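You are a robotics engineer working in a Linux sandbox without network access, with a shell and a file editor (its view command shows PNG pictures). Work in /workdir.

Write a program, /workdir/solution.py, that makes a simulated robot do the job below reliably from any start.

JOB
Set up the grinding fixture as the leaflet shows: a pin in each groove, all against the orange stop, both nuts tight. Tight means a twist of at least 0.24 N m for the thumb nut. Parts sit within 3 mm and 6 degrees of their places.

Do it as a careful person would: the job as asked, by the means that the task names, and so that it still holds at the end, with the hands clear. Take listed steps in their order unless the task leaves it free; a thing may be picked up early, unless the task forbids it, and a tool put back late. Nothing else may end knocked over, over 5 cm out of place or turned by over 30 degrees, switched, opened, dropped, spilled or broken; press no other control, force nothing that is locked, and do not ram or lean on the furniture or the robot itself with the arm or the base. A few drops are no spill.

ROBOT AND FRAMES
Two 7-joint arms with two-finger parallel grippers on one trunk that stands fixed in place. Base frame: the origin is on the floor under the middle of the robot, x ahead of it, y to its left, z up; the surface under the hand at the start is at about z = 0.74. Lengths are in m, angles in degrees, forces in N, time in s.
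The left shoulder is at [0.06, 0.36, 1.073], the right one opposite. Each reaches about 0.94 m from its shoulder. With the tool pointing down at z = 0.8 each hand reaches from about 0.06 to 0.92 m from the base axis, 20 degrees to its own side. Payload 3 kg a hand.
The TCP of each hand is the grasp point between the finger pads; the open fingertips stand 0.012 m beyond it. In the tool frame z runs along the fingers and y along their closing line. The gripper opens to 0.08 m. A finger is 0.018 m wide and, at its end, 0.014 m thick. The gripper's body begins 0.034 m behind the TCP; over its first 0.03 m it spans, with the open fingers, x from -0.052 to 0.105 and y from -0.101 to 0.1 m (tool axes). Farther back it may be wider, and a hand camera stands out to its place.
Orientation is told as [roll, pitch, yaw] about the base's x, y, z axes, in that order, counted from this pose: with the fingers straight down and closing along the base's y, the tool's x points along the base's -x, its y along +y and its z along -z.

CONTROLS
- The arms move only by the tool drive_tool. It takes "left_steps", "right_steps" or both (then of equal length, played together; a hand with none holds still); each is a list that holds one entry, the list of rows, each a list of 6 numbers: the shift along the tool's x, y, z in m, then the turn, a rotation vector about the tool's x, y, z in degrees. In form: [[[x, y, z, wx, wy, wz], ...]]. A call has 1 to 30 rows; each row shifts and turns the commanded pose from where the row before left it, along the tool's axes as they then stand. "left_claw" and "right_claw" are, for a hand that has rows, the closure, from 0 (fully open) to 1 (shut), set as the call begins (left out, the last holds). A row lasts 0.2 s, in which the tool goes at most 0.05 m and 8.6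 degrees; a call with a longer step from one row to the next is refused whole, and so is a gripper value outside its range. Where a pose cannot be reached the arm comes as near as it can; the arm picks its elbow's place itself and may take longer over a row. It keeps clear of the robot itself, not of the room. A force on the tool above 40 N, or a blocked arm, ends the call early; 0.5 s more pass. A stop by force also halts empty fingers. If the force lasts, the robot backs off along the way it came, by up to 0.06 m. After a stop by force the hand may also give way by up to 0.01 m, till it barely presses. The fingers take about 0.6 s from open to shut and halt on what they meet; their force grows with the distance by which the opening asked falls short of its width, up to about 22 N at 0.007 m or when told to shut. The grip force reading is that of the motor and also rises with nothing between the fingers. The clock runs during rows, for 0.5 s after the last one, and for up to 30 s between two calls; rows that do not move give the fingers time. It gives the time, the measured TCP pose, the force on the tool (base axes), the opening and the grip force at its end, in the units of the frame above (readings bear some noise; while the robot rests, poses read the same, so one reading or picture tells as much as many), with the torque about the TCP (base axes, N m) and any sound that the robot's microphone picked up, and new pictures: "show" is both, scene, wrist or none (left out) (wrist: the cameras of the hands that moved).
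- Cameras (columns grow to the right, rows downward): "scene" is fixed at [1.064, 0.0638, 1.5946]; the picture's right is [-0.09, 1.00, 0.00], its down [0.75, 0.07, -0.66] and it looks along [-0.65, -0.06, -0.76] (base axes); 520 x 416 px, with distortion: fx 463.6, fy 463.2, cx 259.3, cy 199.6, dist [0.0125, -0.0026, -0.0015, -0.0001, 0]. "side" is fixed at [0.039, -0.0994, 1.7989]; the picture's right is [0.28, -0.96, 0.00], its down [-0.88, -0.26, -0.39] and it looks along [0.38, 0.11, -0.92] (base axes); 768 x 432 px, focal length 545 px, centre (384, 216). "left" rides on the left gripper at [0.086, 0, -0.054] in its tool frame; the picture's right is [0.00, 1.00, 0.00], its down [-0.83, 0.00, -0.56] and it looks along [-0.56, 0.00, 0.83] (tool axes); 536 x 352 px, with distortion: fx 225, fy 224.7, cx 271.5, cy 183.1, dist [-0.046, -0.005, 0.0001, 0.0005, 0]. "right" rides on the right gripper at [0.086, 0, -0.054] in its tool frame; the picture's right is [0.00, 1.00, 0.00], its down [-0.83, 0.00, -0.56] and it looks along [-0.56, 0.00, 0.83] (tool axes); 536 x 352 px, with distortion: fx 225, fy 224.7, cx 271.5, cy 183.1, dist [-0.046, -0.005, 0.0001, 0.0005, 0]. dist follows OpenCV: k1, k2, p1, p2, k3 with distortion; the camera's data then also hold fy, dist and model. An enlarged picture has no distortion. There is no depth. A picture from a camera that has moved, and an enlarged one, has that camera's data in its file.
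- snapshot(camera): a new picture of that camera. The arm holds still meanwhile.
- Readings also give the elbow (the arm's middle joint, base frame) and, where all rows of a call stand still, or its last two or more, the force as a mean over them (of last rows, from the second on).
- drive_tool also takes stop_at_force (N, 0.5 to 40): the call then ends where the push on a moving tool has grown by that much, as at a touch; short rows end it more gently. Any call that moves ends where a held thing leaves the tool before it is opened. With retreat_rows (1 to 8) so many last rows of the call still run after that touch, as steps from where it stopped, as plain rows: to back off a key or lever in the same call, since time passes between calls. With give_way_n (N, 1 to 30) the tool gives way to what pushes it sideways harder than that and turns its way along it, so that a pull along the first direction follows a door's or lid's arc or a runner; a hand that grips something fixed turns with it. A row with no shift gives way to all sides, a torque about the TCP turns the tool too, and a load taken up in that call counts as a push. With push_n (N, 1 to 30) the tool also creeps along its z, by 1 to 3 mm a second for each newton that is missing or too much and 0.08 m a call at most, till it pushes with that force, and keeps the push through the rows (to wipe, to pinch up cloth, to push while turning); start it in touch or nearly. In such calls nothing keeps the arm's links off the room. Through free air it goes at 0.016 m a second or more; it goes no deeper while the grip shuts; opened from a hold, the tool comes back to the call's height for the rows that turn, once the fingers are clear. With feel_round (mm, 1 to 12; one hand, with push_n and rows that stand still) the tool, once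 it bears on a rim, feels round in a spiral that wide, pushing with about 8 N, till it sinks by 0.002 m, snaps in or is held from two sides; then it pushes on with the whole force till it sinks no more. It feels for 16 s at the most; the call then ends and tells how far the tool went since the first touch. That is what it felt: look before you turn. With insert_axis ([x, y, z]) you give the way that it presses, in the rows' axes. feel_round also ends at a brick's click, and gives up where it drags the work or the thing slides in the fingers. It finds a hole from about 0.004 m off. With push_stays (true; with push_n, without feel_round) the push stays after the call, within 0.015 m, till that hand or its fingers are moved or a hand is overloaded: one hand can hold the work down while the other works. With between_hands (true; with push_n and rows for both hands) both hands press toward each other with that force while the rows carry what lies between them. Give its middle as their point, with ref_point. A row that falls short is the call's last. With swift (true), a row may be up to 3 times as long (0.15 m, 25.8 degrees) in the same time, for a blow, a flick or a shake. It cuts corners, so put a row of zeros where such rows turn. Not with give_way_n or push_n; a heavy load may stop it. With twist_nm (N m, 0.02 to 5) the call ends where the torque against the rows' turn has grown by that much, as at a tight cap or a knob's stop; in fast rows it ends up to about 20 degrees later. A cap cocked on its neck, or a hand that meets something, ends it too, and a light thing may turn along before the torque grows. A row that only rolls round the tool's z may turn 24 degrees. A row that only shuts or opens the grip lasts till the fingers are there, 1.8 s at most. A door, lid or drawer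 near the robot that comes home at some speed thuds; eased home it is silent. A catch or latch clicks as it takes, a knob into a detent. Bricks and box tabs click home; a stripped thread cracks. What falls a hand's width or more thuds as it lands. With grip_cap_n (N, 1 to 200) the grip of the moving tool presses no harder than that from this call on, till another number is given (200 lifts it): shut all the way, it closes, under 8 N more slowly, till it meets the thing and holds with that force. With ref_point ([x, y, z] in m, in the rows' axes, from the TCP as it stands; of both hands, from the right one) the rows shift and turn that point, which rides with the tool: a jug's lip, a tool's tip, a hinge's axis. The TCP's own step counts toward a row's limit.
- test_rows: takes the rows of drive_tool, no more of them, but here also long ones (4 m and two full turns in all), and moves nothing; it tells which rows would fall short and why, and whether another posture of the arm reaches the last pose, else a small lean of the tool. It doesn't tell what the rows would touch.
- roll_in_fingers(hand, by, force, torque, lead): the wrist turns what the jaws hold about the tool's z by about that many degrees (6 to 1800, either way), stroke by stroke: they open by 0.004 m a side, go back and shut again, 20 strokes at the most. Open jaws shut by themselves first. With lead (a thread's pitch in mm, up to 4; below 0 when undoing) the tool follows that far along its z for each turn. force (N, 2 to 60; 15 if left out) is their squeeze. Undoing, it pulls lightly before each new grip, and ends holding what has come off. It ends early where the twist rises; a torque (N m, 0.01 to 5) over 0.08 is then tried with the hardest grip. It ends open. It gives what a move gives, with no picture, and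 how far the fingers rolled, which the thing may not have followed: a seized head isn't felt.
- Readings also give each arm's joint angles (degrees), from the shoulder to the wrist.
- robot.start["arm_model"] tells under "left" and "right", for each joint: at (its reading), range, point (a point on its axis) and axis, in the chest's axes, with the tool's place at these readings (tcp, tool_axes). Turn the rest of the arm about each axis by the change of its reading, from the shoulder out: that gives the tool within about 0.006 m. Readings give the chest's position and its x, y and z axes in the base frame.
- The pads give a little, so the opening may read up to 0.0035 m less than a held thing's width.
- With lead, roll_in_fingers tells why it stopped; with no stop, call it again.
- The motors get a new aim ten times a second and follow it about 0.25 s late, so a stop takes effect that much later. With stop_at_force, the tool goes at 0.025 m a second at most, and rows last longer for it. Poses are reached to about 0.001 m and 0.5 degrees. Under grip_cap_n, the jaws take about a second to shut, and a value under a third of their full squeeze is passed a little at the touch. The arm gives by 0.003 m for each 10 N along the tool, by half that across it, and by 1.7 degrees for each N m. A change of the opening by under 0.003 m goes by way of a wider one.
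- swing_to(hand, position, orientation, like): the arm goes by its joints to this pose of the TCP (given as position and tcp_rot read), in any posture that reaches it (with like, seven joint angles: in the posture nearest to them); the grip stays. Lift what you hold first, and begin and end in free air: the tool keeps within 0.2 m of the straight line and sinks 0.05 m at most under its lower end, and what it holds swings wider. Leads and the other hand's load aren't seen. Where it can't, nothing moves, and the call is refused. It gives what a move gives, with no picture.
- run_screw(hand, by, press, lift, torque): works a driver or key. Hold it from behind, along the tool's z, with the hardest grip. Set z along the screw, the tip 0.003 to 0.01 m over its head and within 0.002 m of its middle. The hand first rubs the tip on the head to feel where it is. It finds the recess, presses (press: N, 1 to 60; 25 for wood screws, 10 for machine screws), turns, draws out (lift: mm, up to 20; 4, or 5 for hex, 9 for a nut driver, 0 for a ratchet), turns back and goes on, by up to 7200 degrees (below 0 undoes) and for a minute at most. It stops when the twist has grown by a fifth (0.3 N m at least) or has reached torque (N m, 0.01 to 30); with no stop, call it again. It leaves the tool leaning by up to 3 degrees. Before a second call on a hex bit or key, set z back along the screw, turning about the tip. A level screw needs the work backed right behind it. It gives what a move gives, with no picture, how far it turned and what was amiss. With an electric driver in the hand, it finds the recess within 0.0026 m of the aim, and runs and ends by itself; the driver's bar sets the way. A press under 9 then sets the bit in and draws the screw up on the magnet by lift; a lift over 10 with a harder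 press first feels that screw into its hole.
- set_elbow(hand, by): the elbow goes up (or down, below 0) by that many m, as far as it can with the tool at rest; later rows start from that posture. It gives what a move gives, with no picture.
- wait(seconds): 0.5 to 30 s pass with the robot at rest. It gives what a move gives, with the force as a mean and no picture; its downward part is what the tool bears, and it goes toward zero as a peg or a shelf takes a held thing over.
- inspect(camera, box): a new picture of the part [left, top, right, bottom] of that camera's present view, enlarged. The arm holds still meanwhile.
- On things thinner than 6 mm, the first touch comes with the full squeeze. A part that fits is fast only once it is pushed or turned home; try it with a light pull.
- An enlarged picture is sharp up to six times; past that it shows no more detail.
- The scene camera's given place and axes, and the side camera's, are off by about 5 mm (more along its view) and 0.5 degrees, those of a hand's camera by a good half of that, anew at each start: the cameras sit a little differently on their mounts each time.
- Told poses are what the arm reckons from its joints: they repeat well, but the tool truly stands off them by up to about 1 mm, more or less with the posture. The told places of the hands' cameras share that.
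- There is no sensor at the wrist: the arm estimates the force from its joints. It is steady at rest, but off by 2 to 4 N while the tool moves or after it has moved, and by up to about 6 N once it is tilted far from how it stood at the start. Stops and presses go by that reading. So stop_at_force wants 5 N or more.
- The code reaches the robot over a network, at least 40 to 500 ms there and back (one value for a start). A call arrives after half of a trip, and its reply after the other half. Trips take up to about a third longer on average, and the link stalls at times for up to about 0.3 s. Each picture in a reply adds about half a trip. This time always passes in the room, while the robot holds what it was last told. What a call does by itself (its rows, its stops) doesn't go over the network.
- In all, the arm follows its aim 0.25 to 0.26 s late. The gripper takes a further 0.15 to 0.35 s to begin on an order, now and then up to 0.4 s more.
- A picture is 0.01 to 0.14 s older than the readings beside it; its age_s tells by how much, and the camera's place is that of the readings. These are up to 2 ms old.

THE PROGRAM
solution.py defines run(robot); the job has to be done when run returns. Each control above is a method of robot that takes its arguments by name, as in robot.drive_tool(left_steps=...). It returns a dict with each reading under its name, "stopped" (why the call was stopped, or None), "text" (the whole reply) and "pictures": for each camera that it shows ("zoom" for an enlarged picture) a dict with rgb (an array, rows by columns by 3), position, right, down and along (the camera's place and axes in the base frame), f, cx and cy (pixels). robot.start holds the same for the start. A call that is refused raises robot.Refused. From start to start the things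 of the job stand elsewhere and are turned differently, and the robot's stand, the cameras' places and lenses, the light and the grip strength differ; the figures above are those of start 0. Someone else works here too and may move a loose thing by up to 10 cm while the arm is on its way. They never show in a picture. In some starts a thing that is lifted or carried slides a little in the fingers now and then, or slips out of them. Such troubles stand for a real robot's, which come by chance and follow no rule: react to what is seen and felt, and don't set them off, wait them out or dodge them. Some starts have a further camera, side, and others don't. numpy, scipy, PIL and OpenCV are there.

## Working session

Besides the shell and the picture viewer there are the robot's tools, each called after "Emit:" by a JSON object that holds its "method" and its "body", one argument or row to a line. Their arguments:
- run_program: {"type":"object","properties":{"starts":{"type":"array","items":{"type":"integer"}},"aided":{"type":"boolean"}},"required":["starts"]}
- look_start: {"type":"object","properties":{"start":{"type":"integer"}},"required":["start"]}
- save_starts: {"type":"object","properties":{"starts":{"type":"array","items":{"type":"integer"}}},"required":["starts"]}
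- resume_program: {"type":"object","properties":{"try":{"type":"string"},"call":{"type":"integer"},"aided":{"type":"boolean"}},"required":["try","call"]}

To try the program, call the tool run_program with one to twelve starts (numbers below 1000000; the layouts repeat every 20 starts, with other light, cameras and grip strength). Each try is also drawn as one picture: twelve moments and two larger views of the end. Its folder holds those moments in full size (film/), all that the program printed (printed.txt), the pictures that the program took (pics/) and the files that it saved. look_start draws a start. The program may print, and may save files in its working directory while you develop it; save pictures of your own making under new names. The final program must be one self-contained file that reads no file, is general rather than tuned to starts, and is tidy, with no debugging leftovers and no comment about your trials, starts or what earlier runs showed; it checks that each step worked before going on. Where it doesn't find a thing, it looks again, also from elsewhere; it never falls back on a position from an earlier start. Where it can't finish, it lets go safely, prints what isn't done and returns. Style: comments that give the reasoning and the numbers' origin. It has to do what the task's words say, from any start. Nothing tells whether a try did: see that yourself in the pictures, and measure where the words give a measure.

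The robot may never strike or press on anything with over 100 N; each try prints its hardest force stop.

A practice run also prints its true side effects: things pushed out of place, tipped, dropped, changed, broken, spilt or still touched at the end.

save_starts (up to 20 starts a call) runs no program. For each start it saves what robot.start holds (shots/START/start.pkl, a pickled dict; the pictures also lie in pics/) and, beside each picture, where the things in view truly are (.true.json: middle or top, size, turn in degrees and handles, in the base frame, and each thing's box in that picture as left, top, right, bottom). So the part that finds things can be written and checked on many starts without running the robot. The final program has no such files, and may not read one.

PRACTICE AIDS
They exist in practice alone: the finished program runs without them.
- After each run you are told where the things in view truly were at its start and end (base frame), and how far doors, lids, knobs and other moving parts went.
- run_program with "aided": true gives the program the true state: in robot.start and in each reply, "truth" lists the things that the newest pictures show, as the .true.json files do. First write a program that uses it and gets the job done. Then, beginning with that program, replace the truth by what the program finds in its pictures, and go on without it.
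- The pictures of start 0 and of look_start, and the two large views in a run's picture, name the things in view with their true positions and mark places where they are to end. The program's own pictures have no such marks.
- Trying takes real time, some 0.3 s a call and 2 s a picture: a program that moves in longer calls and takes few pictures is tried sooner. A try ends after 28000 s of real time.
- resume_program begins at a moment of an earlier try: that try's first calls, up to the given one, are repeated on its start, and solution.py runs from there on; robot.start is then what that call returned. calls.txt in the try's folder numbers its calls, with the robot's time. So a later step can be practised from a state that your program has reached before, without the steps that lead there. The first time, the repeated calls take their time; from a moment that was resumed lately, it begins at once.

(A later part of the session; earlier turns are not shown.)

```bash
cd /workdir; cat src/b_shapes.py src/c_edges.py
```

```text
# ---------------------------------------------------------------------------------------------
# The things of the job.  Their sizes were measured in close-up pictures from several sides.
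# A thing's frame lies in the middle of its underside, with x along its length and z up.
# An edge is a row of samples: point, direction, and the normals of the two faces that meet there.
# ---------------------------------------------------------------------------------------------

def straight(start, end, face, other_face=None, spacing=0.002):
    start, end = np.array(start, float), np.array(end, float)
    count = max(3, int(np.linalg.norm(end - start) / spacing))
    points = start + np.outer((np.arange(count) + 0.5) / count, end - start)
    rest = np.r_[unit(end - start), face, face if other_face is None else other_face]
    return np.c_[points, np.tile(rest, (count, 1))]


def ring(z, radius, slopes=(0, 0), centre=(0, 0), count=36):
    """A level circle between two faces whose normals lean outward from the vertical by the slopes."""
    angle = np.arange(count) * 2 * np.pi / count
    out = np.c_[np.cos(angle), np.sin(angle), np.zeros(count)]
    faces = [np.cos(slope) * UP + np.sin(slope) * out for slope in np.radians(slopes)]
    return np.c_[[*centre, z] + radius * out, np.cross(UP, out), faces[0], faces[1]]


def carried(pose, edges):
    return np.c_[apply(pose, edges[:, :3]), (edges[:, 3:].reshape(-1, 3) @ pose[:3, :3].T).reshape(-1, 9)]


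def outline(x, y, z, face=UP, wall=False, spacing=0.002):
    """A level rectangle; with wall, the sides of a block are its second faces."""
    ends = [(x[0], y[0]), (x[1], y[0]), (x[1], y[1]), (x[0], y[1])]
    sides = [(0, -1, 0), (1, 0, 0), (0, 1, 0), (-1, 0, 0)]
    return np.vstack([straight((*ends[k], z), (*ends[(k + 1) % 4], z), face, sides[k] if wall else None, spacing)
                      for k in range(4)])


def uprights(length, width, z):
    return np.vstack([straight((a * length / 2, b * width / 2, z[0]), (a * length / 2, b * width / 2, z[1]),
                               (a, 0, 0), (0, b, 0), 0.001) for a in (-1, 1) for b in (-1, 1)])


def block(length, width, height):
    x, y = (-length / 2, length / 2), (-width / 2, width / 2)
    return np.vstack([outline(x, y, height, UP, True), outline(x, y, 0, -UP, True),
                      uprights(length, width, (0, height))])


class Shape:
    """Sharp edges, round walls (start, end, radius) and bounding boxes of one kind of thing."""

    def __init__(self, name, size, edges, walls=(), boxes=None):
        self.name, self.size, self.edges, self.walls = name, np.array(size), np.vstack(edges), walls
        self.round = size[0] == size[1]
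        self.boxes = boxes or [box((-size[0] / 2, size[0] / 2), (-size[1] / 2, size[1] / 2), (0, size[2]))]

    def seen_from(self, eye):
        """Points and directions of the edges and contours that face an eye (in the thing's frame)."""
        sight = unit(eye - self.edges[:, :3])
        facing = np.maximum((sight * self.edges[:, 6:9]).sum(1), (sight * self.edges[:, 9:]).sum(1))
        rows = [self.edges[facing > 0.12]]
        for start, end, radius in self.walls:
            start, end = np.array(start, float), np.array(end, float)
            axis = unit(end - start)
            toward = eye - start - axis * ((eye - start) @ axis)
            near = min(radius / (np.linalg.norm(toward) + 1e-9), 1.0)
            for side in (-1, 1):
                out = radius * (near * unit(toward) + side * np.sqrt(1 - near ** 2) * np.cross(axis, unit(toward)))
                rows.append(straight(start + out, end + out, UP, spacing=max(0.0015, np.linalg.norm(end - start) / 40)))
        rows = np.vstack(rows)
        return rows[:, :3], rows[:, 3:6]


# The plate's frame lies on its top, midway between the studs, with x toward the slot.
PLATE_TOP = TABLE + 0.016
STUD_Y, STUD_TOP = 0.076, 0.070          # dowel holes and the bars' holes have the studs' spacing
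VEE_X = 0.038
SLOT_X = 0.083
GROOVES = (np.arange(6) - 2.5) * 0.022
PLATE_X, PLATE_Y = (-0.0848, 0.1018), (-0.100, 0.100)
LABEL_X, LABEL_Y = (-0.082, -0.068), (-0.045, 0.045)

PLATE = Shape("plate", (0.187, 0.200, 0.016),
              [outline(PLATE_X, PLATE_Y, 0), outline((0.0752, 0.0907), (-0.0655, 0.0655), 0)]
              + [ring(0, 0.0053, centre=(a * VEE_X, b * STUD_Y), count=24) for a in (-1, 1) for b in (-1, 1)],
              walls=[((0, b * STUD_Y, 0.004), (0, b * STUD_Y, 0.022), 0.005) for b in (-1, 1)],
              boxes=[box(PLATE_X, PLATE_Y, (-0.016, -0.001))]
              + [box((-0.005, 0.005), (b * STUD_Y - 0.005, b * STUD_Y + 0.005), (0, STUD_TOP)) for b in (-1, 1)])

DOWEL = Shape("dowel", (0.010, 0.010, 0.032),
              [ring(0.032, 0.0038, (0, 45)), ring(0.0308, 0.005, (45, 90)),
               ring(0.0012, 0.005, (90, 135)), ring(0, 0.0038, (135, 180))],
              walls=[((0, 0, 0.002), (0, 0, 0.030), 0.005)])

COLLAR = Shape("collar", (0.022, 0.022, 0.016),
               [ring(0.016, 0.0102, (0, 45)), ring(0.0152, 0.011, (45, 90)), ring(0.016, 0.0062),
                ring(0.015, 0.0052, (-45, -45)), ring(0.0008, 0.011, (90, 135)), ring(0, 0.0102, (135, 180)),
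                ring(0, 0.0062, (180, 180))],
               walls=[((0, 0, 0.001), (0, 0, 0.015), 0.011)])

# The knurled head is 12 mm high and stands on a boss; its radius here is the knurls' mean.
NUT = Shape("thumb nut", (0.034, 0.034, 0.020),
            [ring(0.020, 0.0166, (0, 90), count=60), ring(0.020, 0.0052), ring(0.008, 0.0166, (90, 180), count=48)])


def vee_edges():
    """The block's edges, with the top ones cut where the 11 mm wide, 5.4 mm deep grooves cross."""
    edges = block(0.176, 0.020, 0.022)
    cut = (edges[:, 2] > 0.0219) & (abs(edges[:, :1] - GROOVES).min(1) < 0.0055)
    flanks = [straight((x + a * 0.0055, b * 0.010, 0.022), (x, b * 0.010, 0.0166), unit(np.array([-a, 0, 1.0])),
                       spacing=0.0015) for x in GROOVES for a in (-1, 1) for b in (-1, 1)]
    return [edges[~cut]] + flanks + [ring(0.022, 0.0054, centre=(a * STUD_Y, 0)) for a in (-1, 1)]


VEE = Shape("vee bar", (0.176, 0.020, 0.022), vee_edges())
BRASS = Shape("brass bar", (0.180, 0.022, 0.016),
              [block(0.1798, 0.0218, 0.016)] + [ring(0.016, 0.0055, centre=(a * STUD_Y, 0)) for a in (-1, 1)])
# The stop's edges are rounded, so they show 0.25 mm inside the block.
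STOP = Shape("stop", (0.130, 0.014, 0.042),
             [outline((-0.06475, 0.06475), (-0.00675, 0.00675), 0.04175, UP, True),
              uprights(0.1295, 0.0135, (0.006, 0.041))])

PIN_RADIUS, PIN_LENGTH = 0.003175, 0.150
PIN = Shape("pin", (PIN_LENGTH, 2 * PIN_RADIUS, 2 * PIN_RADIUS),
            [carried(shift(a * PIN_LENGTH / 2, 0, PIN_RADIUS) @ turn(y=90 * a), edge) for a in (-1, 1)
             for edge in (ring(0, 0.00255, (0, 45), count=30), ring(-0.0006, PIN_RADIUS, (45, 90), count=30))],
            walls=[((-0.074, 0, PIN_RADIUS), (0.074, 0, PIN_RADIUS), PIN_RADIUS)])

HOLDER = Shape("dowel holder", (0.164, 0.040, 0.024), [block(0.164, 0.040, 0.024)])

# The rack's frame has x along the pins, which lie 28 mm apart in two combs.
RACK_PLACES = (np.arange(6) - 2.5) * 0.028
RACK_BED = 0.0238                        # height of a pin's underside in the rack
RACK = Shape("pin rack", (0.110, 0.174, 0.028),
             [outline(sorted((a * 0.041, a * 0.055)), (max(y - 0.0085, -0.087), min(y + 0.0085, 0.087)), 0.028)
              for a in (-1, 1) for y in (np.arange(7) - 3) * 0.028],
             boxes=[box((-0.062, 0.062), (-0.087, 0.087), (0, 0.008))]
             + [box((a * 0.041, a * 0.055), (-0.087, 0.087), (0, 0.028)) for a in (-1, 1)])

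# The leaflet's frame lies on the middle of its foot; it is 0.42 m wide and leans back by 31 degrees.
LEAFLET = Shape("leaflet", (0.02, 0.42, 0.0), [straight((0, -0.21, 0), (0, 0.21, 0), UP)],
                boxes=moved(turn(y=31), [box((0, 0.03), (-0.212, 0.212), (0, 0.30))])
                + [box((0.06, 0.30), (-0.212, 0.212), (0, 0.09)), box((0.14, 0.25), (-0.212, 0.212), (0, 0.23))])


# ---------------------------------------------------------------------------------------------
# Measuring a thing's pose from its edges
# ---------------------------------------------------------------------------------------------

def sample(image, pixels):
    pixels = pixels.astype(np.float32)
    return cv2.remap(image, pixels[..., 0], pixels[..., 1], cv2.INTER_LINEAR, borderMode=cv2.BORDER_REPLICATE)


class View:
    """An enlarged (so undistorted) picture of a hand camera, with the hand's state at that time."""

    def __init__(self, picture, hand):
        self.rgb = np.asarray(picture["rgb"], np.float32)
        self.focal, self.centre = picture["f"], np.array([picture["cx"], picture["cy"]])
        self.hand, self.told, self.opening = hand, hand.told, hand.opening
        self.known_slopes, self.classes = {}, None
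        # The square root evens out the grain between dark and bright things.
        self.tone = cv2.GaussianBlur(np.sqrt(self.rgb + 4), (0, 0), 0.8)
        self.grain = float(np.median(np.linalg.norm(self.tone[:, 2:] - self.tone[:, :-2], axis=2))) + 0.02

    @property
    def tool(self):
        return self.hand.frame @ self.told

    @property
    def camera(self):
        return self.tool @ self.hand.mount

    def project(self, points):
        local = apply(inverse(self.camera), points)
        return local[..., :2] / np.maximum(local[..., 2:], 1e-3) * self.focal + self.centre

    def inside(self, pixels, margin=3):
        return ((pixels > margin) & (pixels < np.array(self.rgb.shape[1::-1]) - 1 - margin)).all(-1)

    def edges(self, shape, pose, blockers):
        """The thing's edge points that this view shows: own coordinates, pixels, normals in the picture."""
        eye = self.camera[:3, 3]
        own, directions = shape.seen_from(apply(inverse(pose), eye))
        points = apply(pose, own)
        pixels = self.project(points)
        along = unit(self.project(apply(pose, own + 1e-4 * directions)) - pixels)
        hand = moved(self.tool, finger_boxes(self.opening) + HAND_BODY[:1])
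        covers = [(middle, half + 0.0004) for middle, half in hand] + list(blockers)
        shown = self.inside(pixels) & ~hidden(eye, points, covers)
        return own[shown], pixels[shown], np.c_[-along[:, 1], along[:, 0]][shown]

    def contrast(self, pixels, normals, offsets, base=1.0):
        """Colour step across each edge at the given offsets along its normal, in units of the grain."""
        spots = pixels[:, None] + offsets[None, :, None] * normals[:, None]
        across, along = normals[:, None] * base, normals[:, None, ::-1] * [1.5, -1.5]
        step = sum(sample(self.tone, spots + across + k * along) - sample(self.tone, spots - across + k * along)
                   for k in (-1, 0, 1))
        return np.linalg.norm(step, axis=2) / (3 * self.grain)

    def slopes(self, blur):
        """Squared colour steps at a scale, by doubled direction, so that an edge's sign does not matter."""
        if blur not in self.known_slopes:
            tone = cv2.GaussianBlur(self.tone, (0, 0), blur) * (2.5 * blur / self.grain)
            dy, dx = np.gradient(tone, axis=(0, 1))
            self.known_slopes[blur] = np.dstack([(dx * dx - dy * dy).sum(2), (2 * dx * dy).sum(2)]).astype(np.float32)
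        return self.known_slopes[blur]

    def pixel_size(self, point):
        return max(apply(inverse(self.camera), point)[2], 0.03) / self.focal


def search_pose(view, shape, pose, reach, blockers=(), pitch=0.001):
    """Of the poses on a grid round this one, the one whose edges lie on the most contrast.

    reach is the grid's half size (x, y, z in m and three turns in degrees, in the thing's own axes).
    Returns the pose and its score, from 0 to 1.
    """
    own, _, normals = view.edges(shape, pose, blockers)
    if len(own) < 12:
        return pose, 0.0
    some = slice(None, None, 1 + len(own) // 250)
    own, (nx, ny) = own[some], normals[some].T
    strides = [pitch] * 3 + [np.degrees(pitch / np.linalg.norm(own, axis=1).max())] * 3
    spans = [np.arange(-round(size / step), round(size / step) + 1) * step for size, step in zip(reach, strides)]
    shifts = np.array(list(itertools.product(*spans[:3])))
    slopes = view.slopes(max(1, round(0.5 * pitch / view.pixel_size(pose[:3, 3]))))
    best = pose, 0.0
    for angles in itertools.product(*spans[3:]):
        pixels = view.project(apply(pose, apply(turn(*angles), own) + shifts[:, None]))
        square = sample(slopes, pixels) * view.inside(pixels)[..., None]
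        contrast = np.sqrt(np.maximum(square[..., 0] * (nx * nx - ny * ny) + square[..., 1] * 2 * nx * ny, 0))
        scores = (contrast / (contrast + 8)).mean(1)     # many fair edges count for more than a few glints
        if scores.max() > best[1]:
            best = pose @ shift(*shifts[scores.argmax()]) @ turn(*angles), float(scores.max())
    return best


def fit_pose(views, shape, pose, spread, blockers=(), windows=(0.9, 0.6, 0.4, 0.3, 0.25, 0.25)):
    """Move the pose till the thing's edges lie on the edges of the pictures.

    spread is how well the pose is known beforehand (x, y, z in m and three turns in degrees, in the
    thing's own axes); windows tell in mm how far an edge is looked for in each round.  Returns the
    pose and the share of the edge points that have an edge of the picture within 0.3 mm.
    """
    spread = np.maximum(np.r_[spread[:3], np.radians(spread[3:])], 1e-7)
    total, share = np.zeros(6), 0.0
    for window in windows:
        matrix, vector, hits = np.diag(spread ** -2), -total / spread ** 2, []
        for view in views:
            own, pixels, normals = view.edges(shape, pose, blockers)
            if len(own) < 12:
                continue
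            size = view.pixel_size(pose[:3, 3])
            offsets = np.linspace(-1, 1, 33) * max(window * 1e-3 / size, 1.2) * 1.5
            contrast = view.contrast(pixels, normals, offsets)
            peaks = (contrast[:, 1:-1] >= contrast[:, :-2]) & (contrast[:, 1:-1] > contrast[:, 2:])
            liking = peaks * contrast[:, 1:-1] * np.exp(-(offsets[1:-1] / offsets[-1] * 1.5) ** 2 / 2)
            best = liking.argmax(1) + 1
            strength = contrast[np.arange(len(own)), best] * (liking.max(1) > 0)
            miss = offsets[best]
            hits.append((strength > 2.5) & (abs(miss) < max(0.0003 / size, 0.8)))
            slopes = np.stack([((view.project(apply(pose, own + 1e-5 * axis)) - pixels) * normals).sum(1) / 1e-5
                               for axis in np.eye(3)], 1)
            slopes = np.c_[slopes, np.cross(own, slopes)]
            # Neighbouring points share their errors, so each counts as if it were 0.5 mm uncertain.
            weight = (strength > 2.0) * strength / (strength + 5) / (1 + (miss / offsets[-1] * 4) ** 2)
            weight *= (size / 0.0005) ** 2
            matrix = matrix + slopes.T @ (weight[:, None] * slopes)
            vector = vector + slopes.T @ (weight * miss)
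        if not hits:
            return pose, 0.0
        step = np.linalg.solve(matrix, vector)
        total += step
        pose = pose @ shift(*step[:3]) @ turn(*np.degrees(step[3:]))
        share = float(np.concatenate(hits).mean())
    return pose, share


def solve_mount(views, plates, mount, plate):
    """The camera's pose on its hand, and the plate's, that make all views of the plate agree.

    plates holds the plate's pose as measured in each view with the mount as it was believed then.
    """
    marks = corners([box(PLATE_X, PLATE_Y, (0, 0))])[::2]
    seen = [apply(inverse(view.camera) @ pose, marks) for view, pose in zip(views, plates)]

    def poses(v):
        return mount @ shift(*v[:3] * 1e-3) @ turn(*v[3:6]), plate @ shift(*v[6:9] * 1e-3) @ turn(*v[9:])

    def misses(v):
        camera, base = poses(v)
        apart = [apply(view.tool @ camera, points) - apply(base, marks) for view, points in zip(views, seen)]
        # The arm's own error changes by some 0.3 mm between postures, and is 1 mm at most in height.
        return np.r_[np.ravel(apart) / 0.0003, v[:3] / 4, v[3:6] / 0.6, (base[2, 3] - PLATE_TOP) / 0.0005,
                     v[9:11] / 0.1]

    result = least_squares(misses, np.zeros(12), loss="soft_l1")
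    return (*poses(result.x), 0.0003 * np.median(abs(result.fun[:12 * len(views)])))
```

```bash
cd /workdir; cat src/d_find.py src/e_hand.py src/f_plan.py
```

```text
# ---------------------------------------------------------------------------------------------
# Finding things by their colour and outline, on maps seen from above
# ---------------------------------------------------------------------------------------------

def ramp(value, low, high):
    return np.clip((value - low) / (high - low), 0, 1)


def colour_classes(view):
    """For each pixel, from 0 to 1: bare table, grey, black, orange, yellow.

    Colours are ratios of the channels, taken against the green of the table in the same picture,
    so that neither the light nor the camera's cast matters and shadows stay table.
    """
    if view.classes is None:
        red, green, blue = np.log(cv2.GaussianBlur(view.rgb, (0, 0), 0.7) + 5).transpose(2, 0, 1)
        tints = np.stack([green - (red + blue) / 2, red - blue, (red + green + blue) / 3], -1)
        mat = (tints[..., 0] > 0.12) & (abs(tints[..., 1]) < 0.45)
        table = np.median(tints[mat], 0) if mat.mean() > 0.01 else np.array([0.18, 0.0, 4.7])
        greener, warmer, lighter = (tints - table).transpose(2, 0, 1)
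        coloured = ramp(warmer, 0.3, 0.7)
        grey = ramp(-greener / table[0], 0.25, 0.7) * (1 - coloured)
        yellow = coloured * ramp(greener, -0.12, -0.02)
        view.classes = np.stack([1 - grey - coloured, grey, grey * ramp(-lighter, 0.15, 0.45),
                                 coloured - yellow, yellow], -1).astype(np.float32)
    return view.classes


BARE, GREY, BLACK, ORANGE, YELLOW = range(5)


class Chart:
    """A grid over a part of the table, on which the views are laid together at any height."""

    def __init__(self, views, x, y, cell=0.0015):
        self.views, self.cell = views, cell
        self.xy = np.stack(np.meshgrid(np.arange(*x, cell), np.arange(*y, cell), indexing="ij"), -1)

    def layers(self, height):
        """The colour classes at this height as a mean over the views, and how bare the barest view is.

        A thing's top is the same in all views while its sides differ, so tops stand out in the mean.
        """
        points = np.dstack([self.xy, np.full(self.xy.shape[:2], TABLE + height)])
        total, weights = np.zeros(points.shape[:2] + (5,), np.float32), np.zeros(points.shape[:2], np.float32)
        barest = np.zeros_like(weights)
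        for view in self.views:
            local = apply(inverse(view.camera), points)
            pixels = view.project(points)
            # The fingers begin 13 degrees below the camera's axis.
            shown = view.inside(pixels) & (local[..., 2] > 0.02) & (local[..., 1] < 0.23 * local[..., 2])
            classes = sample(colour_classes(view), pixels)
            weight = (shown * (np.linalg.norm(local, axis=2) / 0.3) ** -8).astype(np.float32)
            total += classes * weight[..., None]
            weights += weight
            barest = np.maximum(barest, classes[..., BARE] * shown)
        return total / (weights[..., None] + 1e-12), barest, weights > 0

    def stencil(self, test, radius, yaw):
        """A filter that averages over the points (x, y of the turned thing) that pass the test."""
        span = np.arange(-int(radius / self.cell) - 1, int(radius / self.cell) + 2) * self.cell
        x, y = np.meshgrid(span, span, indexing="ij")
        cos, sin = np.cos(np.radians(yaw)), np.sin(np.radians(yaw))
        mask = test(x * cos + y * sin, y * cos - x * sin).astype(np.float32)
        return mask / mask.sum()

    def within(self, boxes, margin=0.0):
        """The cells under the boxes."""
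        mask = np.zeros(self.xy.shape[:2], np.uint8)
        for middle, half in boxes:
            hull = (corners([(middle, half + margin)])[:, :2] - self.xy[0, 0]) / self.cell
            cv2.fillConvexPoly(mask, cv2.convexHull(np.rint(hull[:, ::-1]).astype(np.int32)), 1)
        return mask > 0

    def find(self, look, count, known=(), least=0.3):
        """Up to count (score, x, y, yaw) that match a look, best first, clear of the known boxes."""
        classes, barest, _ = self.layers(look.height)
        classes[self.within(known, 0.002), GREY:] = 0
        classes[..., BARE] = (classes[..., BARE] + barest) / 2
        best, yaws = np.zeros(barest.shape), np.zeros(barest.shape)
        for yaw in look.yaws:
            score = np.prod([cv2.filter2D(np.ascontiguousarray(classes[..., kind]), -1,
                                          self.stencil(test, look.radius, yaw), borderType=cv2.BORDER_CONSTANT)
                             for kind, test in look.zones], 0)
            yaws[score > best] = yaw
            best = np.maximum(best, score)
        found = []
        while len(found) < count and best.max() > least:
            cell = np.unravel_index(best.argmax(), best.shape)
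            found.append((best[cell], *self.xy[cell], yaws[cell]))
            span = np.array(look.size) / 2 + 0.006
            best[self.within(moved(flat(*self.xy[cell], 0, yaws[cell]), [(np.eye(4), np.r_[span, 0])]))] = 0
        return found

    def table_and_clutter(self, known):
        """The table's outline, and boxes round whatever else stands on it besides the known boxes.

        Where any view sees bare table through a point, nothing is there; that bounds the heights.
        """
        _, barest, seen = self.layers(0.0)
        blob = np.ones((3, 3), np.uint8)
        bare = cv2.morphologyEx((barest > 0.7).astype(np.uint8), cv2.MORPH_OPEN, blob, iterations=3)
        _, labels, stats, _ = cv2.connectedComponentsWithStats(bare)
        hull = cv2.convexHull(cv2.findNonZero((labels == 1 + stats[1:, cv2.CC_STAT_AREA].argmax()).astype(np.uint8)))
        inner = cv2.erode(cv2.fillConvexPoly(np.zeros_like(bare), hull, 1), blob, iterations=3) > 0
        taken = inner & seen & (barest < 0.5) & ~self.within(known, 0.008)
        count, labels = cv2.connectedComponents(cv2.morphologyEx(taken.astype(np.uint8), cv2.MORPH_OPEN, blob))
        levels = np.arange(0.02, 0.11, 0.02)
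        solid = np.cumprod([self.layers(level)[1] < 0.5 for level in levels], 0)
        clutter = []
        for cells in (labels == label for label in range(1, count)):
            height = 0.02 + 0.02 * sum(level[cells].mean() > 0.15 for level in solid)
            (x, y), (length, width), yaw = cv2.minAreaRect(self.xy[cells].astype(np.float32))
            clutter.append((flat(x, y, TABLE + height / 2, yaw), np.array([length, width, height]) / 2 + 0.002))
        return self.xy[hull[:, 0, 1], hull[:, 0, 0]].astype(np.float32), clutter


def rectangle(x, y):
    return lambda u, v: (u >= x[0]) & (u <= x[1]) & (v >= y[0]) & (v <= y[1])


def frame(x, y, near, far):
    """The band from near to far outside a rectangle."""
    def test(u, v):
        outside = np.maximum(np.maximum(x[0] - u, u - x[1]), np.maximum(y[0] - v, v - y[1]))
        return (outside >= near) & (outside <= far)
    return test


def annulus(near, far):
    return lambda u, v: (np.hypot(u, v) >= near) & (np.hypot(u, v) <= far)


class Look:
    """How a thing looks from above: zones that should each show one colour class at its top's height."""

    def __init__(self, size, height, zones, yaws=(0,)):
        self.size, self.height, self.zones, self.yaws = size, height, zones, yaws
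        self.radius = np.hypot(*size) / 2 + 0.025


def oblong_look(length, width, height, colour):
    x, y = (-length / 2, length / 2), (-width / 2, width / 2)
    return Look((length, width), height, [(colour, rectangle(x, y)), (BARE, frame(x, y, 0.003, 0.009))],
                range(0, 180, 4))


def round_look(shape, bore, rim, colour):
    radius = shape.size[0] / 2
    return Look(shape.size[:2], shape.size[2],
                [(colour, annulus(bore, rim)), (BARE, annulus(radius + 0.003, radius + 0.008))])


LOOKS = {
    PLATE: Look((0.204, 0.200), 0.016, [(GREY, rectangle(PLATE_X, PLATE_Y)), (YELLOW, rectangle(LABEL_X, LABEL_Y)),
                                        (BARE, frame(PLATE_X, PLATE_Y, 0.004, 0.012))], range(0, 360, 4)),
    LEAFLET: Look((0.05, 0.42), 0.0, [(GREY, rectangle((0, 0.012), (-0.21, 0.21))),
                                      (BARE, lambda u, v: frame((0, 1), (-0.21, 0.21), 0.002, 0.012)(u, v) & (u < 0)),
                                      (BARE, lambda u, v: (abs(abs(v) - 0.225) < 0.01) & (abs(u - 0.006) < 0.006))],
                  range(-40, 41, 1)),
    RACK: Look((0.110, 0.174), 0.028, [(GREY, rectangle((-0.055, 0.055), (-0.087, 0.087))),
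                                       (BARE, frame((-0.055, 0.055), (-0.087, 0.087), 0.003, 0.012))], range(0, 180, 3)),
    HOLDER: oblong_look(*HOLDER.size, GREY),
    VEE: oblong_look(*VEE.size, BLACK),
    BRASS: oblong_look(*BRASS.size, YELLOW),
    STOP: oblong_look(*STOP.size, ORANGE),
    NUT: round_look(NUT, 0.006, 0.016, BLACK),
    COLLAR: round_look(COLLAR, 0.006, 0.010, GREY),
    DOWEL: round_look(DOWEL, 0.0, 0.0035, GREY),
}


# ---------------------------------------------------------------------------------------------
# One arm with its gripper and camera
# ---------------------------------------------------------------------------------------------

FULL_OPENING = 0.080
STILL = [0.0] * 6


class Hand:
    def __init__(self, robot, side):
        self.robot, self.side, self.reading = robot, side, robot.start
        self.sign = 1 if side == "left" else -1
        self.shoulder = np.array([0.06, self.sign * 0.36, 1.073])
        self.rest = tool_pose((0.35, self.sign * 0.50, 1.05), 0)      # out of the other arm's way
        self.frame = np.eye(4)           # corrects this arm's reckoning so that both agree on the plate
        self.lens = lens = robot.start["pictures"][side]
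        camera = np.eye(4)
        camera[:3] = np.c_[lens["right"], lens["down"], lens["along"], lens["position"]]
        self.mount = inverse(self.pose) @ camera

    @property
    def pose(self):
        return self.frame @ self.told

    @property
    def told(self):
        pose = shift(*self.reading[self.side + "_position"])
        pose[:3, :3] = Rotation.from_euler("xyz", self.reading[self.side + "_tcp_rot"], degrees=True).as_matrix()
        return pose @ DOWNWARD

    @property
    def opening(self):
        return self.reading[self.side + "_grip_width"]

    def wrist(self, tool):
        """Distance from shoulder to wrist, and the last joint's turn from the middle of its range."""
        back = apply(tool, (0, 0, -0.207)) - self.shoulder       # link lengths from the arm's model
        wrist = back - 0.088 * unit(back - tool[:3, 2] * (back @ tool[:3, 2]))
        yaw = np.degrees(np.arctan2(-tool[0, 1], tool[1, 1]))
        azimuth = np.degrees(np.arctan2(back[1], back[0]))
        return np.linalg.norm(wrist), wrap(yaw - azimuth + self.sign * 45), azimuth

    def yaw(self, tool):
        """The tool's yaw, counted the way round that the last joint can go."""
        _, joint, azimuth = self.wrist(tool)
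        return joint + azimuth - self.sign * 45

    def strain(self, tool):
        """0 for an easy pose, more near the arm's limits (0.715 m, 164 degrees), infinite at them."""
        distance, joint, _ = self.wrist(tool)
        if not 0.225 < distance < 0.705 or abs(joint) > 152:
            return np.inf
        return max(0, distance - 0.675) / 0.01 + max(0, 0.26 - distance) / 0.02 + max(0, abs(joint) - 120) / 20

    def between(self, start, end, step=0.045):
        """Poses along the straight line, no farther apart than a row may go."""
        yaws = self.yaw(start), self.yaw(end)
        tilts = [turn(z=-yaw) @ pose for yaw, pose in zip(yaws, (start, end))]
        tilting = rotation_vector(inverse(tilts[0]) @ tilts[1])
        way = end[:3, 3] - start[:3, 3]
        count = int(max(np.linalg.norm(way) / step, (abs(yaws[1] - yaws[0]) + np.linalg.norm(tilting)) / 8)) + 1
        poses = []
        for part in np.arange(1, count + 1) / count:
            poses.append(turn(z=yaws[0] + part * (yaws[1] - yaws[0])) @ tilts[0] @ turn(*part * tilting))
            poses[-1][:3, 3] = start[:3, 3] + part * way
        return poses

    def call(self, rows, opening=None, **options):
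        """Play rows; returns why the call was stopped, or None."""
        if opening is not None:
            options[self.side + "_claw"] = float(np.clip(1 - opening / FULL_OPENING, 0, 1))
        for first in range(0, len(rows), 30):
            self.reading = self.robot.drive_tool(**{self.side + "_steps": [rows[first:first + 30]]}, **options)
            trace(self, options)  # DEV
            if self.reading["stopped"]:
                break
        return self.reading["stopped"]

    def move(self, *goals, step=0.045, **options):
        """Go through the poses in straight lines; returns why that was stopped, or None.

        The rows start from the measured pose, so each move also takes up what the last one missed.
        The arm moves in whole steps of 1 mm and 0.5 degrees: asking for less would make it hunt.
        """
        rows, last = [], self.pose
        turning = rotation_vector(goals[-1] @ inverse(last))
        end = goals[-1].copy() if np.linalg.norm(turning) > 3 else turn(*np.round(turning * 2) / 2) @ last
        end[:3, 3] = last[:3, 3] + np.round(goals[-1][:3, 3] - last[:3, 3], 3)
        for goal in (*goals[:-1], end):
            for pose in self.between(last, goal, step):
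                change = inverse(last) @ pose
                rows.append([*change[:3, 3].tolist(), *rotation_vector(change).tolist()])
                last = pose
        return self.call(rows + [STILL] * 2, **options)

    def miss(self, goal):
        return np.linalg.norm(self.pose[:3, 3] - goal[:3, 3])

    def set_fingers(self, opening):
        self.call([STILL], opening)

    def look(self, points=None):
        """An enlarged picture of the points, or else of all that the camera sees above the fingers."""
        height, width = self.lens["rgb"].shape[:2]
        if points is None:
            return [self.picture([left, 0, left + 2 * width // 3, 2 * height // 3]) for left in (0, width // 3)]
        local = apply(inverse(self.pose @ self.mount), points)
        slopes = np.clip(local[:, :2] / np.maximum(local[:, 2:], 0.01), -1.5, 1.5)
        k1, k2 = self.lens.get("dist", (0, 0))[:2]
        square = (slopes ** 2).sum(1, keepdims=True)
        pixels = slopes * (1 + k1 * square + k2 * square ** 2) * self.lens["f"] + [self.lens["cx"], self.lens["cy"]]
        size = np.array([width, height])
        low, high = np.clip(pixels.min(0), 0, size), np.clip(pixels.max(0), 0, size)
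        half = np.maximum(high - low, size / 6) / 2            # six times is as sharp as it gets
        middle = np.clip((low + high) / 2, half, size - half)
        return self.picture(np.rint(np.r_[middle - half, middle + half]).astype(int).tolist())

    def picture(self, part):
        return View(self.robot.inspect(camera=self.side, box=part)["pictures"]["zoom"], self)

    def look_at(self, shape, pose, margin=0.008):
        return self.look(corners([(middle, half + margin) for middle, half in moved(pose, shape.boxes)]))


# ---------------------------------------------------------------------------------------------
# Choosing the arm and the grip
# ---------------------------------------------------------------------------------------------

class Part:
    def __init__(self, shape, pose):
        self.shape, self.pose, self.placed = shape, pose, False

    @property
    def boxes(self):
        return moved(self.pose, self.shape.boxes)


# For each kind of part: the height of the fingertips above its underside, so that they stay clear
# of what it is set on or in; and where along its length it may be held.  The bars are heavy and are
# held near the middle.  A pin is held by its end, since no finger fits between the laid pins.
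GRIPS = {DOWEL: ((0.016,), (0,)),
         VEE: ((0.007, 0.012), (0, -0.011, 0.011, -0.022, 0.022)),
         STOP: ((0.024, 0.029), (0, -0.012, 0.012, -0.024, 0.024)),
         PIN: ((-0.005,), (-0.069, -0.071, -0.073)),
         BRASS: ((0.003, 0.006), (0, -0.011, 0.011, -0.022, 0.022)),
         COLLAR: ((0.003,), (0,)),
         NUT: ((0.006,), (0,))}
PLAY = 0.0035                            # the open fingers' gap to each side of a part


def grips(shape, upright):
    """(cost, tool pose in the part's frame).  A lean takes the wrist nearer and adds reach."""
    tips, offsets = GRIPS[shape]
    options = []
    for tip, offset, lean, yaw in itertools.product(tips, offsets, (0,) if upright else (0, 10, 20, 30, -10, -20),
                                                    (0, 180) if shape is PIN else (0,)):
        height = tip + 0.012 * np.cos(np.radians(lean)) + 0.009 * abs(np.sin(np.radians(lean)))
        cost = (tip - tips[0]) / 0.004 + abs(offset - offsets[0]) / 0.008 + max(lean / 10, -lean / 6)
        options.append((cost, tool_pose((offset, 0, height), yaw, lean)))
    return sorted(options, key=lambda option: option[0])


def likenesses(shape, pose):
    """The poses in which the part looks the same."""
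    return [pose @ turn(z=yaw) for yaw in (range(0, 360, 15) if shape.round else (0, 180))]


def easiest(hand, options, grip, opening, obstacles):
    """Of the (cost, pose of the part), the one where the hand has most room and reach."""
    best = np.inf, None
    for cost, pose in options:
        tool = pose @ grip
        cost += hand.strain(tool) + abs(hand.wrist(tool)[1]) / 400
        if cost < best[0]:
            boxes = hand_boxes(tool, opening)
            fingers, body = clearance(boxes[:6], obstacles), clearance(boxes[6:], obstacles)
            if fingers > 0.001 and body > 0.003:
                cost += max(0, 0.005 - fingers) / 0.001 + max(0, 0.012 - body) / 0.002
                best = min(best, (cost, pose), key=lambda option: option[0])
    return best


class Plan:
    """Which hand holds the part how (grip), and the part's poses at the pick and at the place."""

    def __init__(self, cost=np.inf, hand=None, grip=None, pick=None, place=None):
        self.cost, self.hand, self.grip, self.pick, self.place = cost, hand, grip, pick, place


def plan_move(hands, shape, start, goal, obstacles, upright=False):
    """The easiest way to take a part from start to goal; its cost is infinite if there is none."""
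    best, opening = Plan(), shape.size[1] + 2 * PLAY
    picks = [(0, pose) for pose in likenesses(shape, start)]
    places = [(0, pose) for pose in ([goal] if shape is PIN else likenesses(shape, goal))]
    for hand in hands:
        for cost, grip in grips(shape, upright):
            if cost >= best.cost:
                break
            pick_cost, pick = easiest(hand, picks, grip, opening, obstacles)
            if cost + pick_cost < best.cost:
                place_cost, place = easiest(hand, places, grip, opening, obstacles)
                if cost + pick_cost + place_cost < best.cost:
                    best = Plan(cost + pick_cost + place_cost, hand, grip, pick, place)
    return best
```

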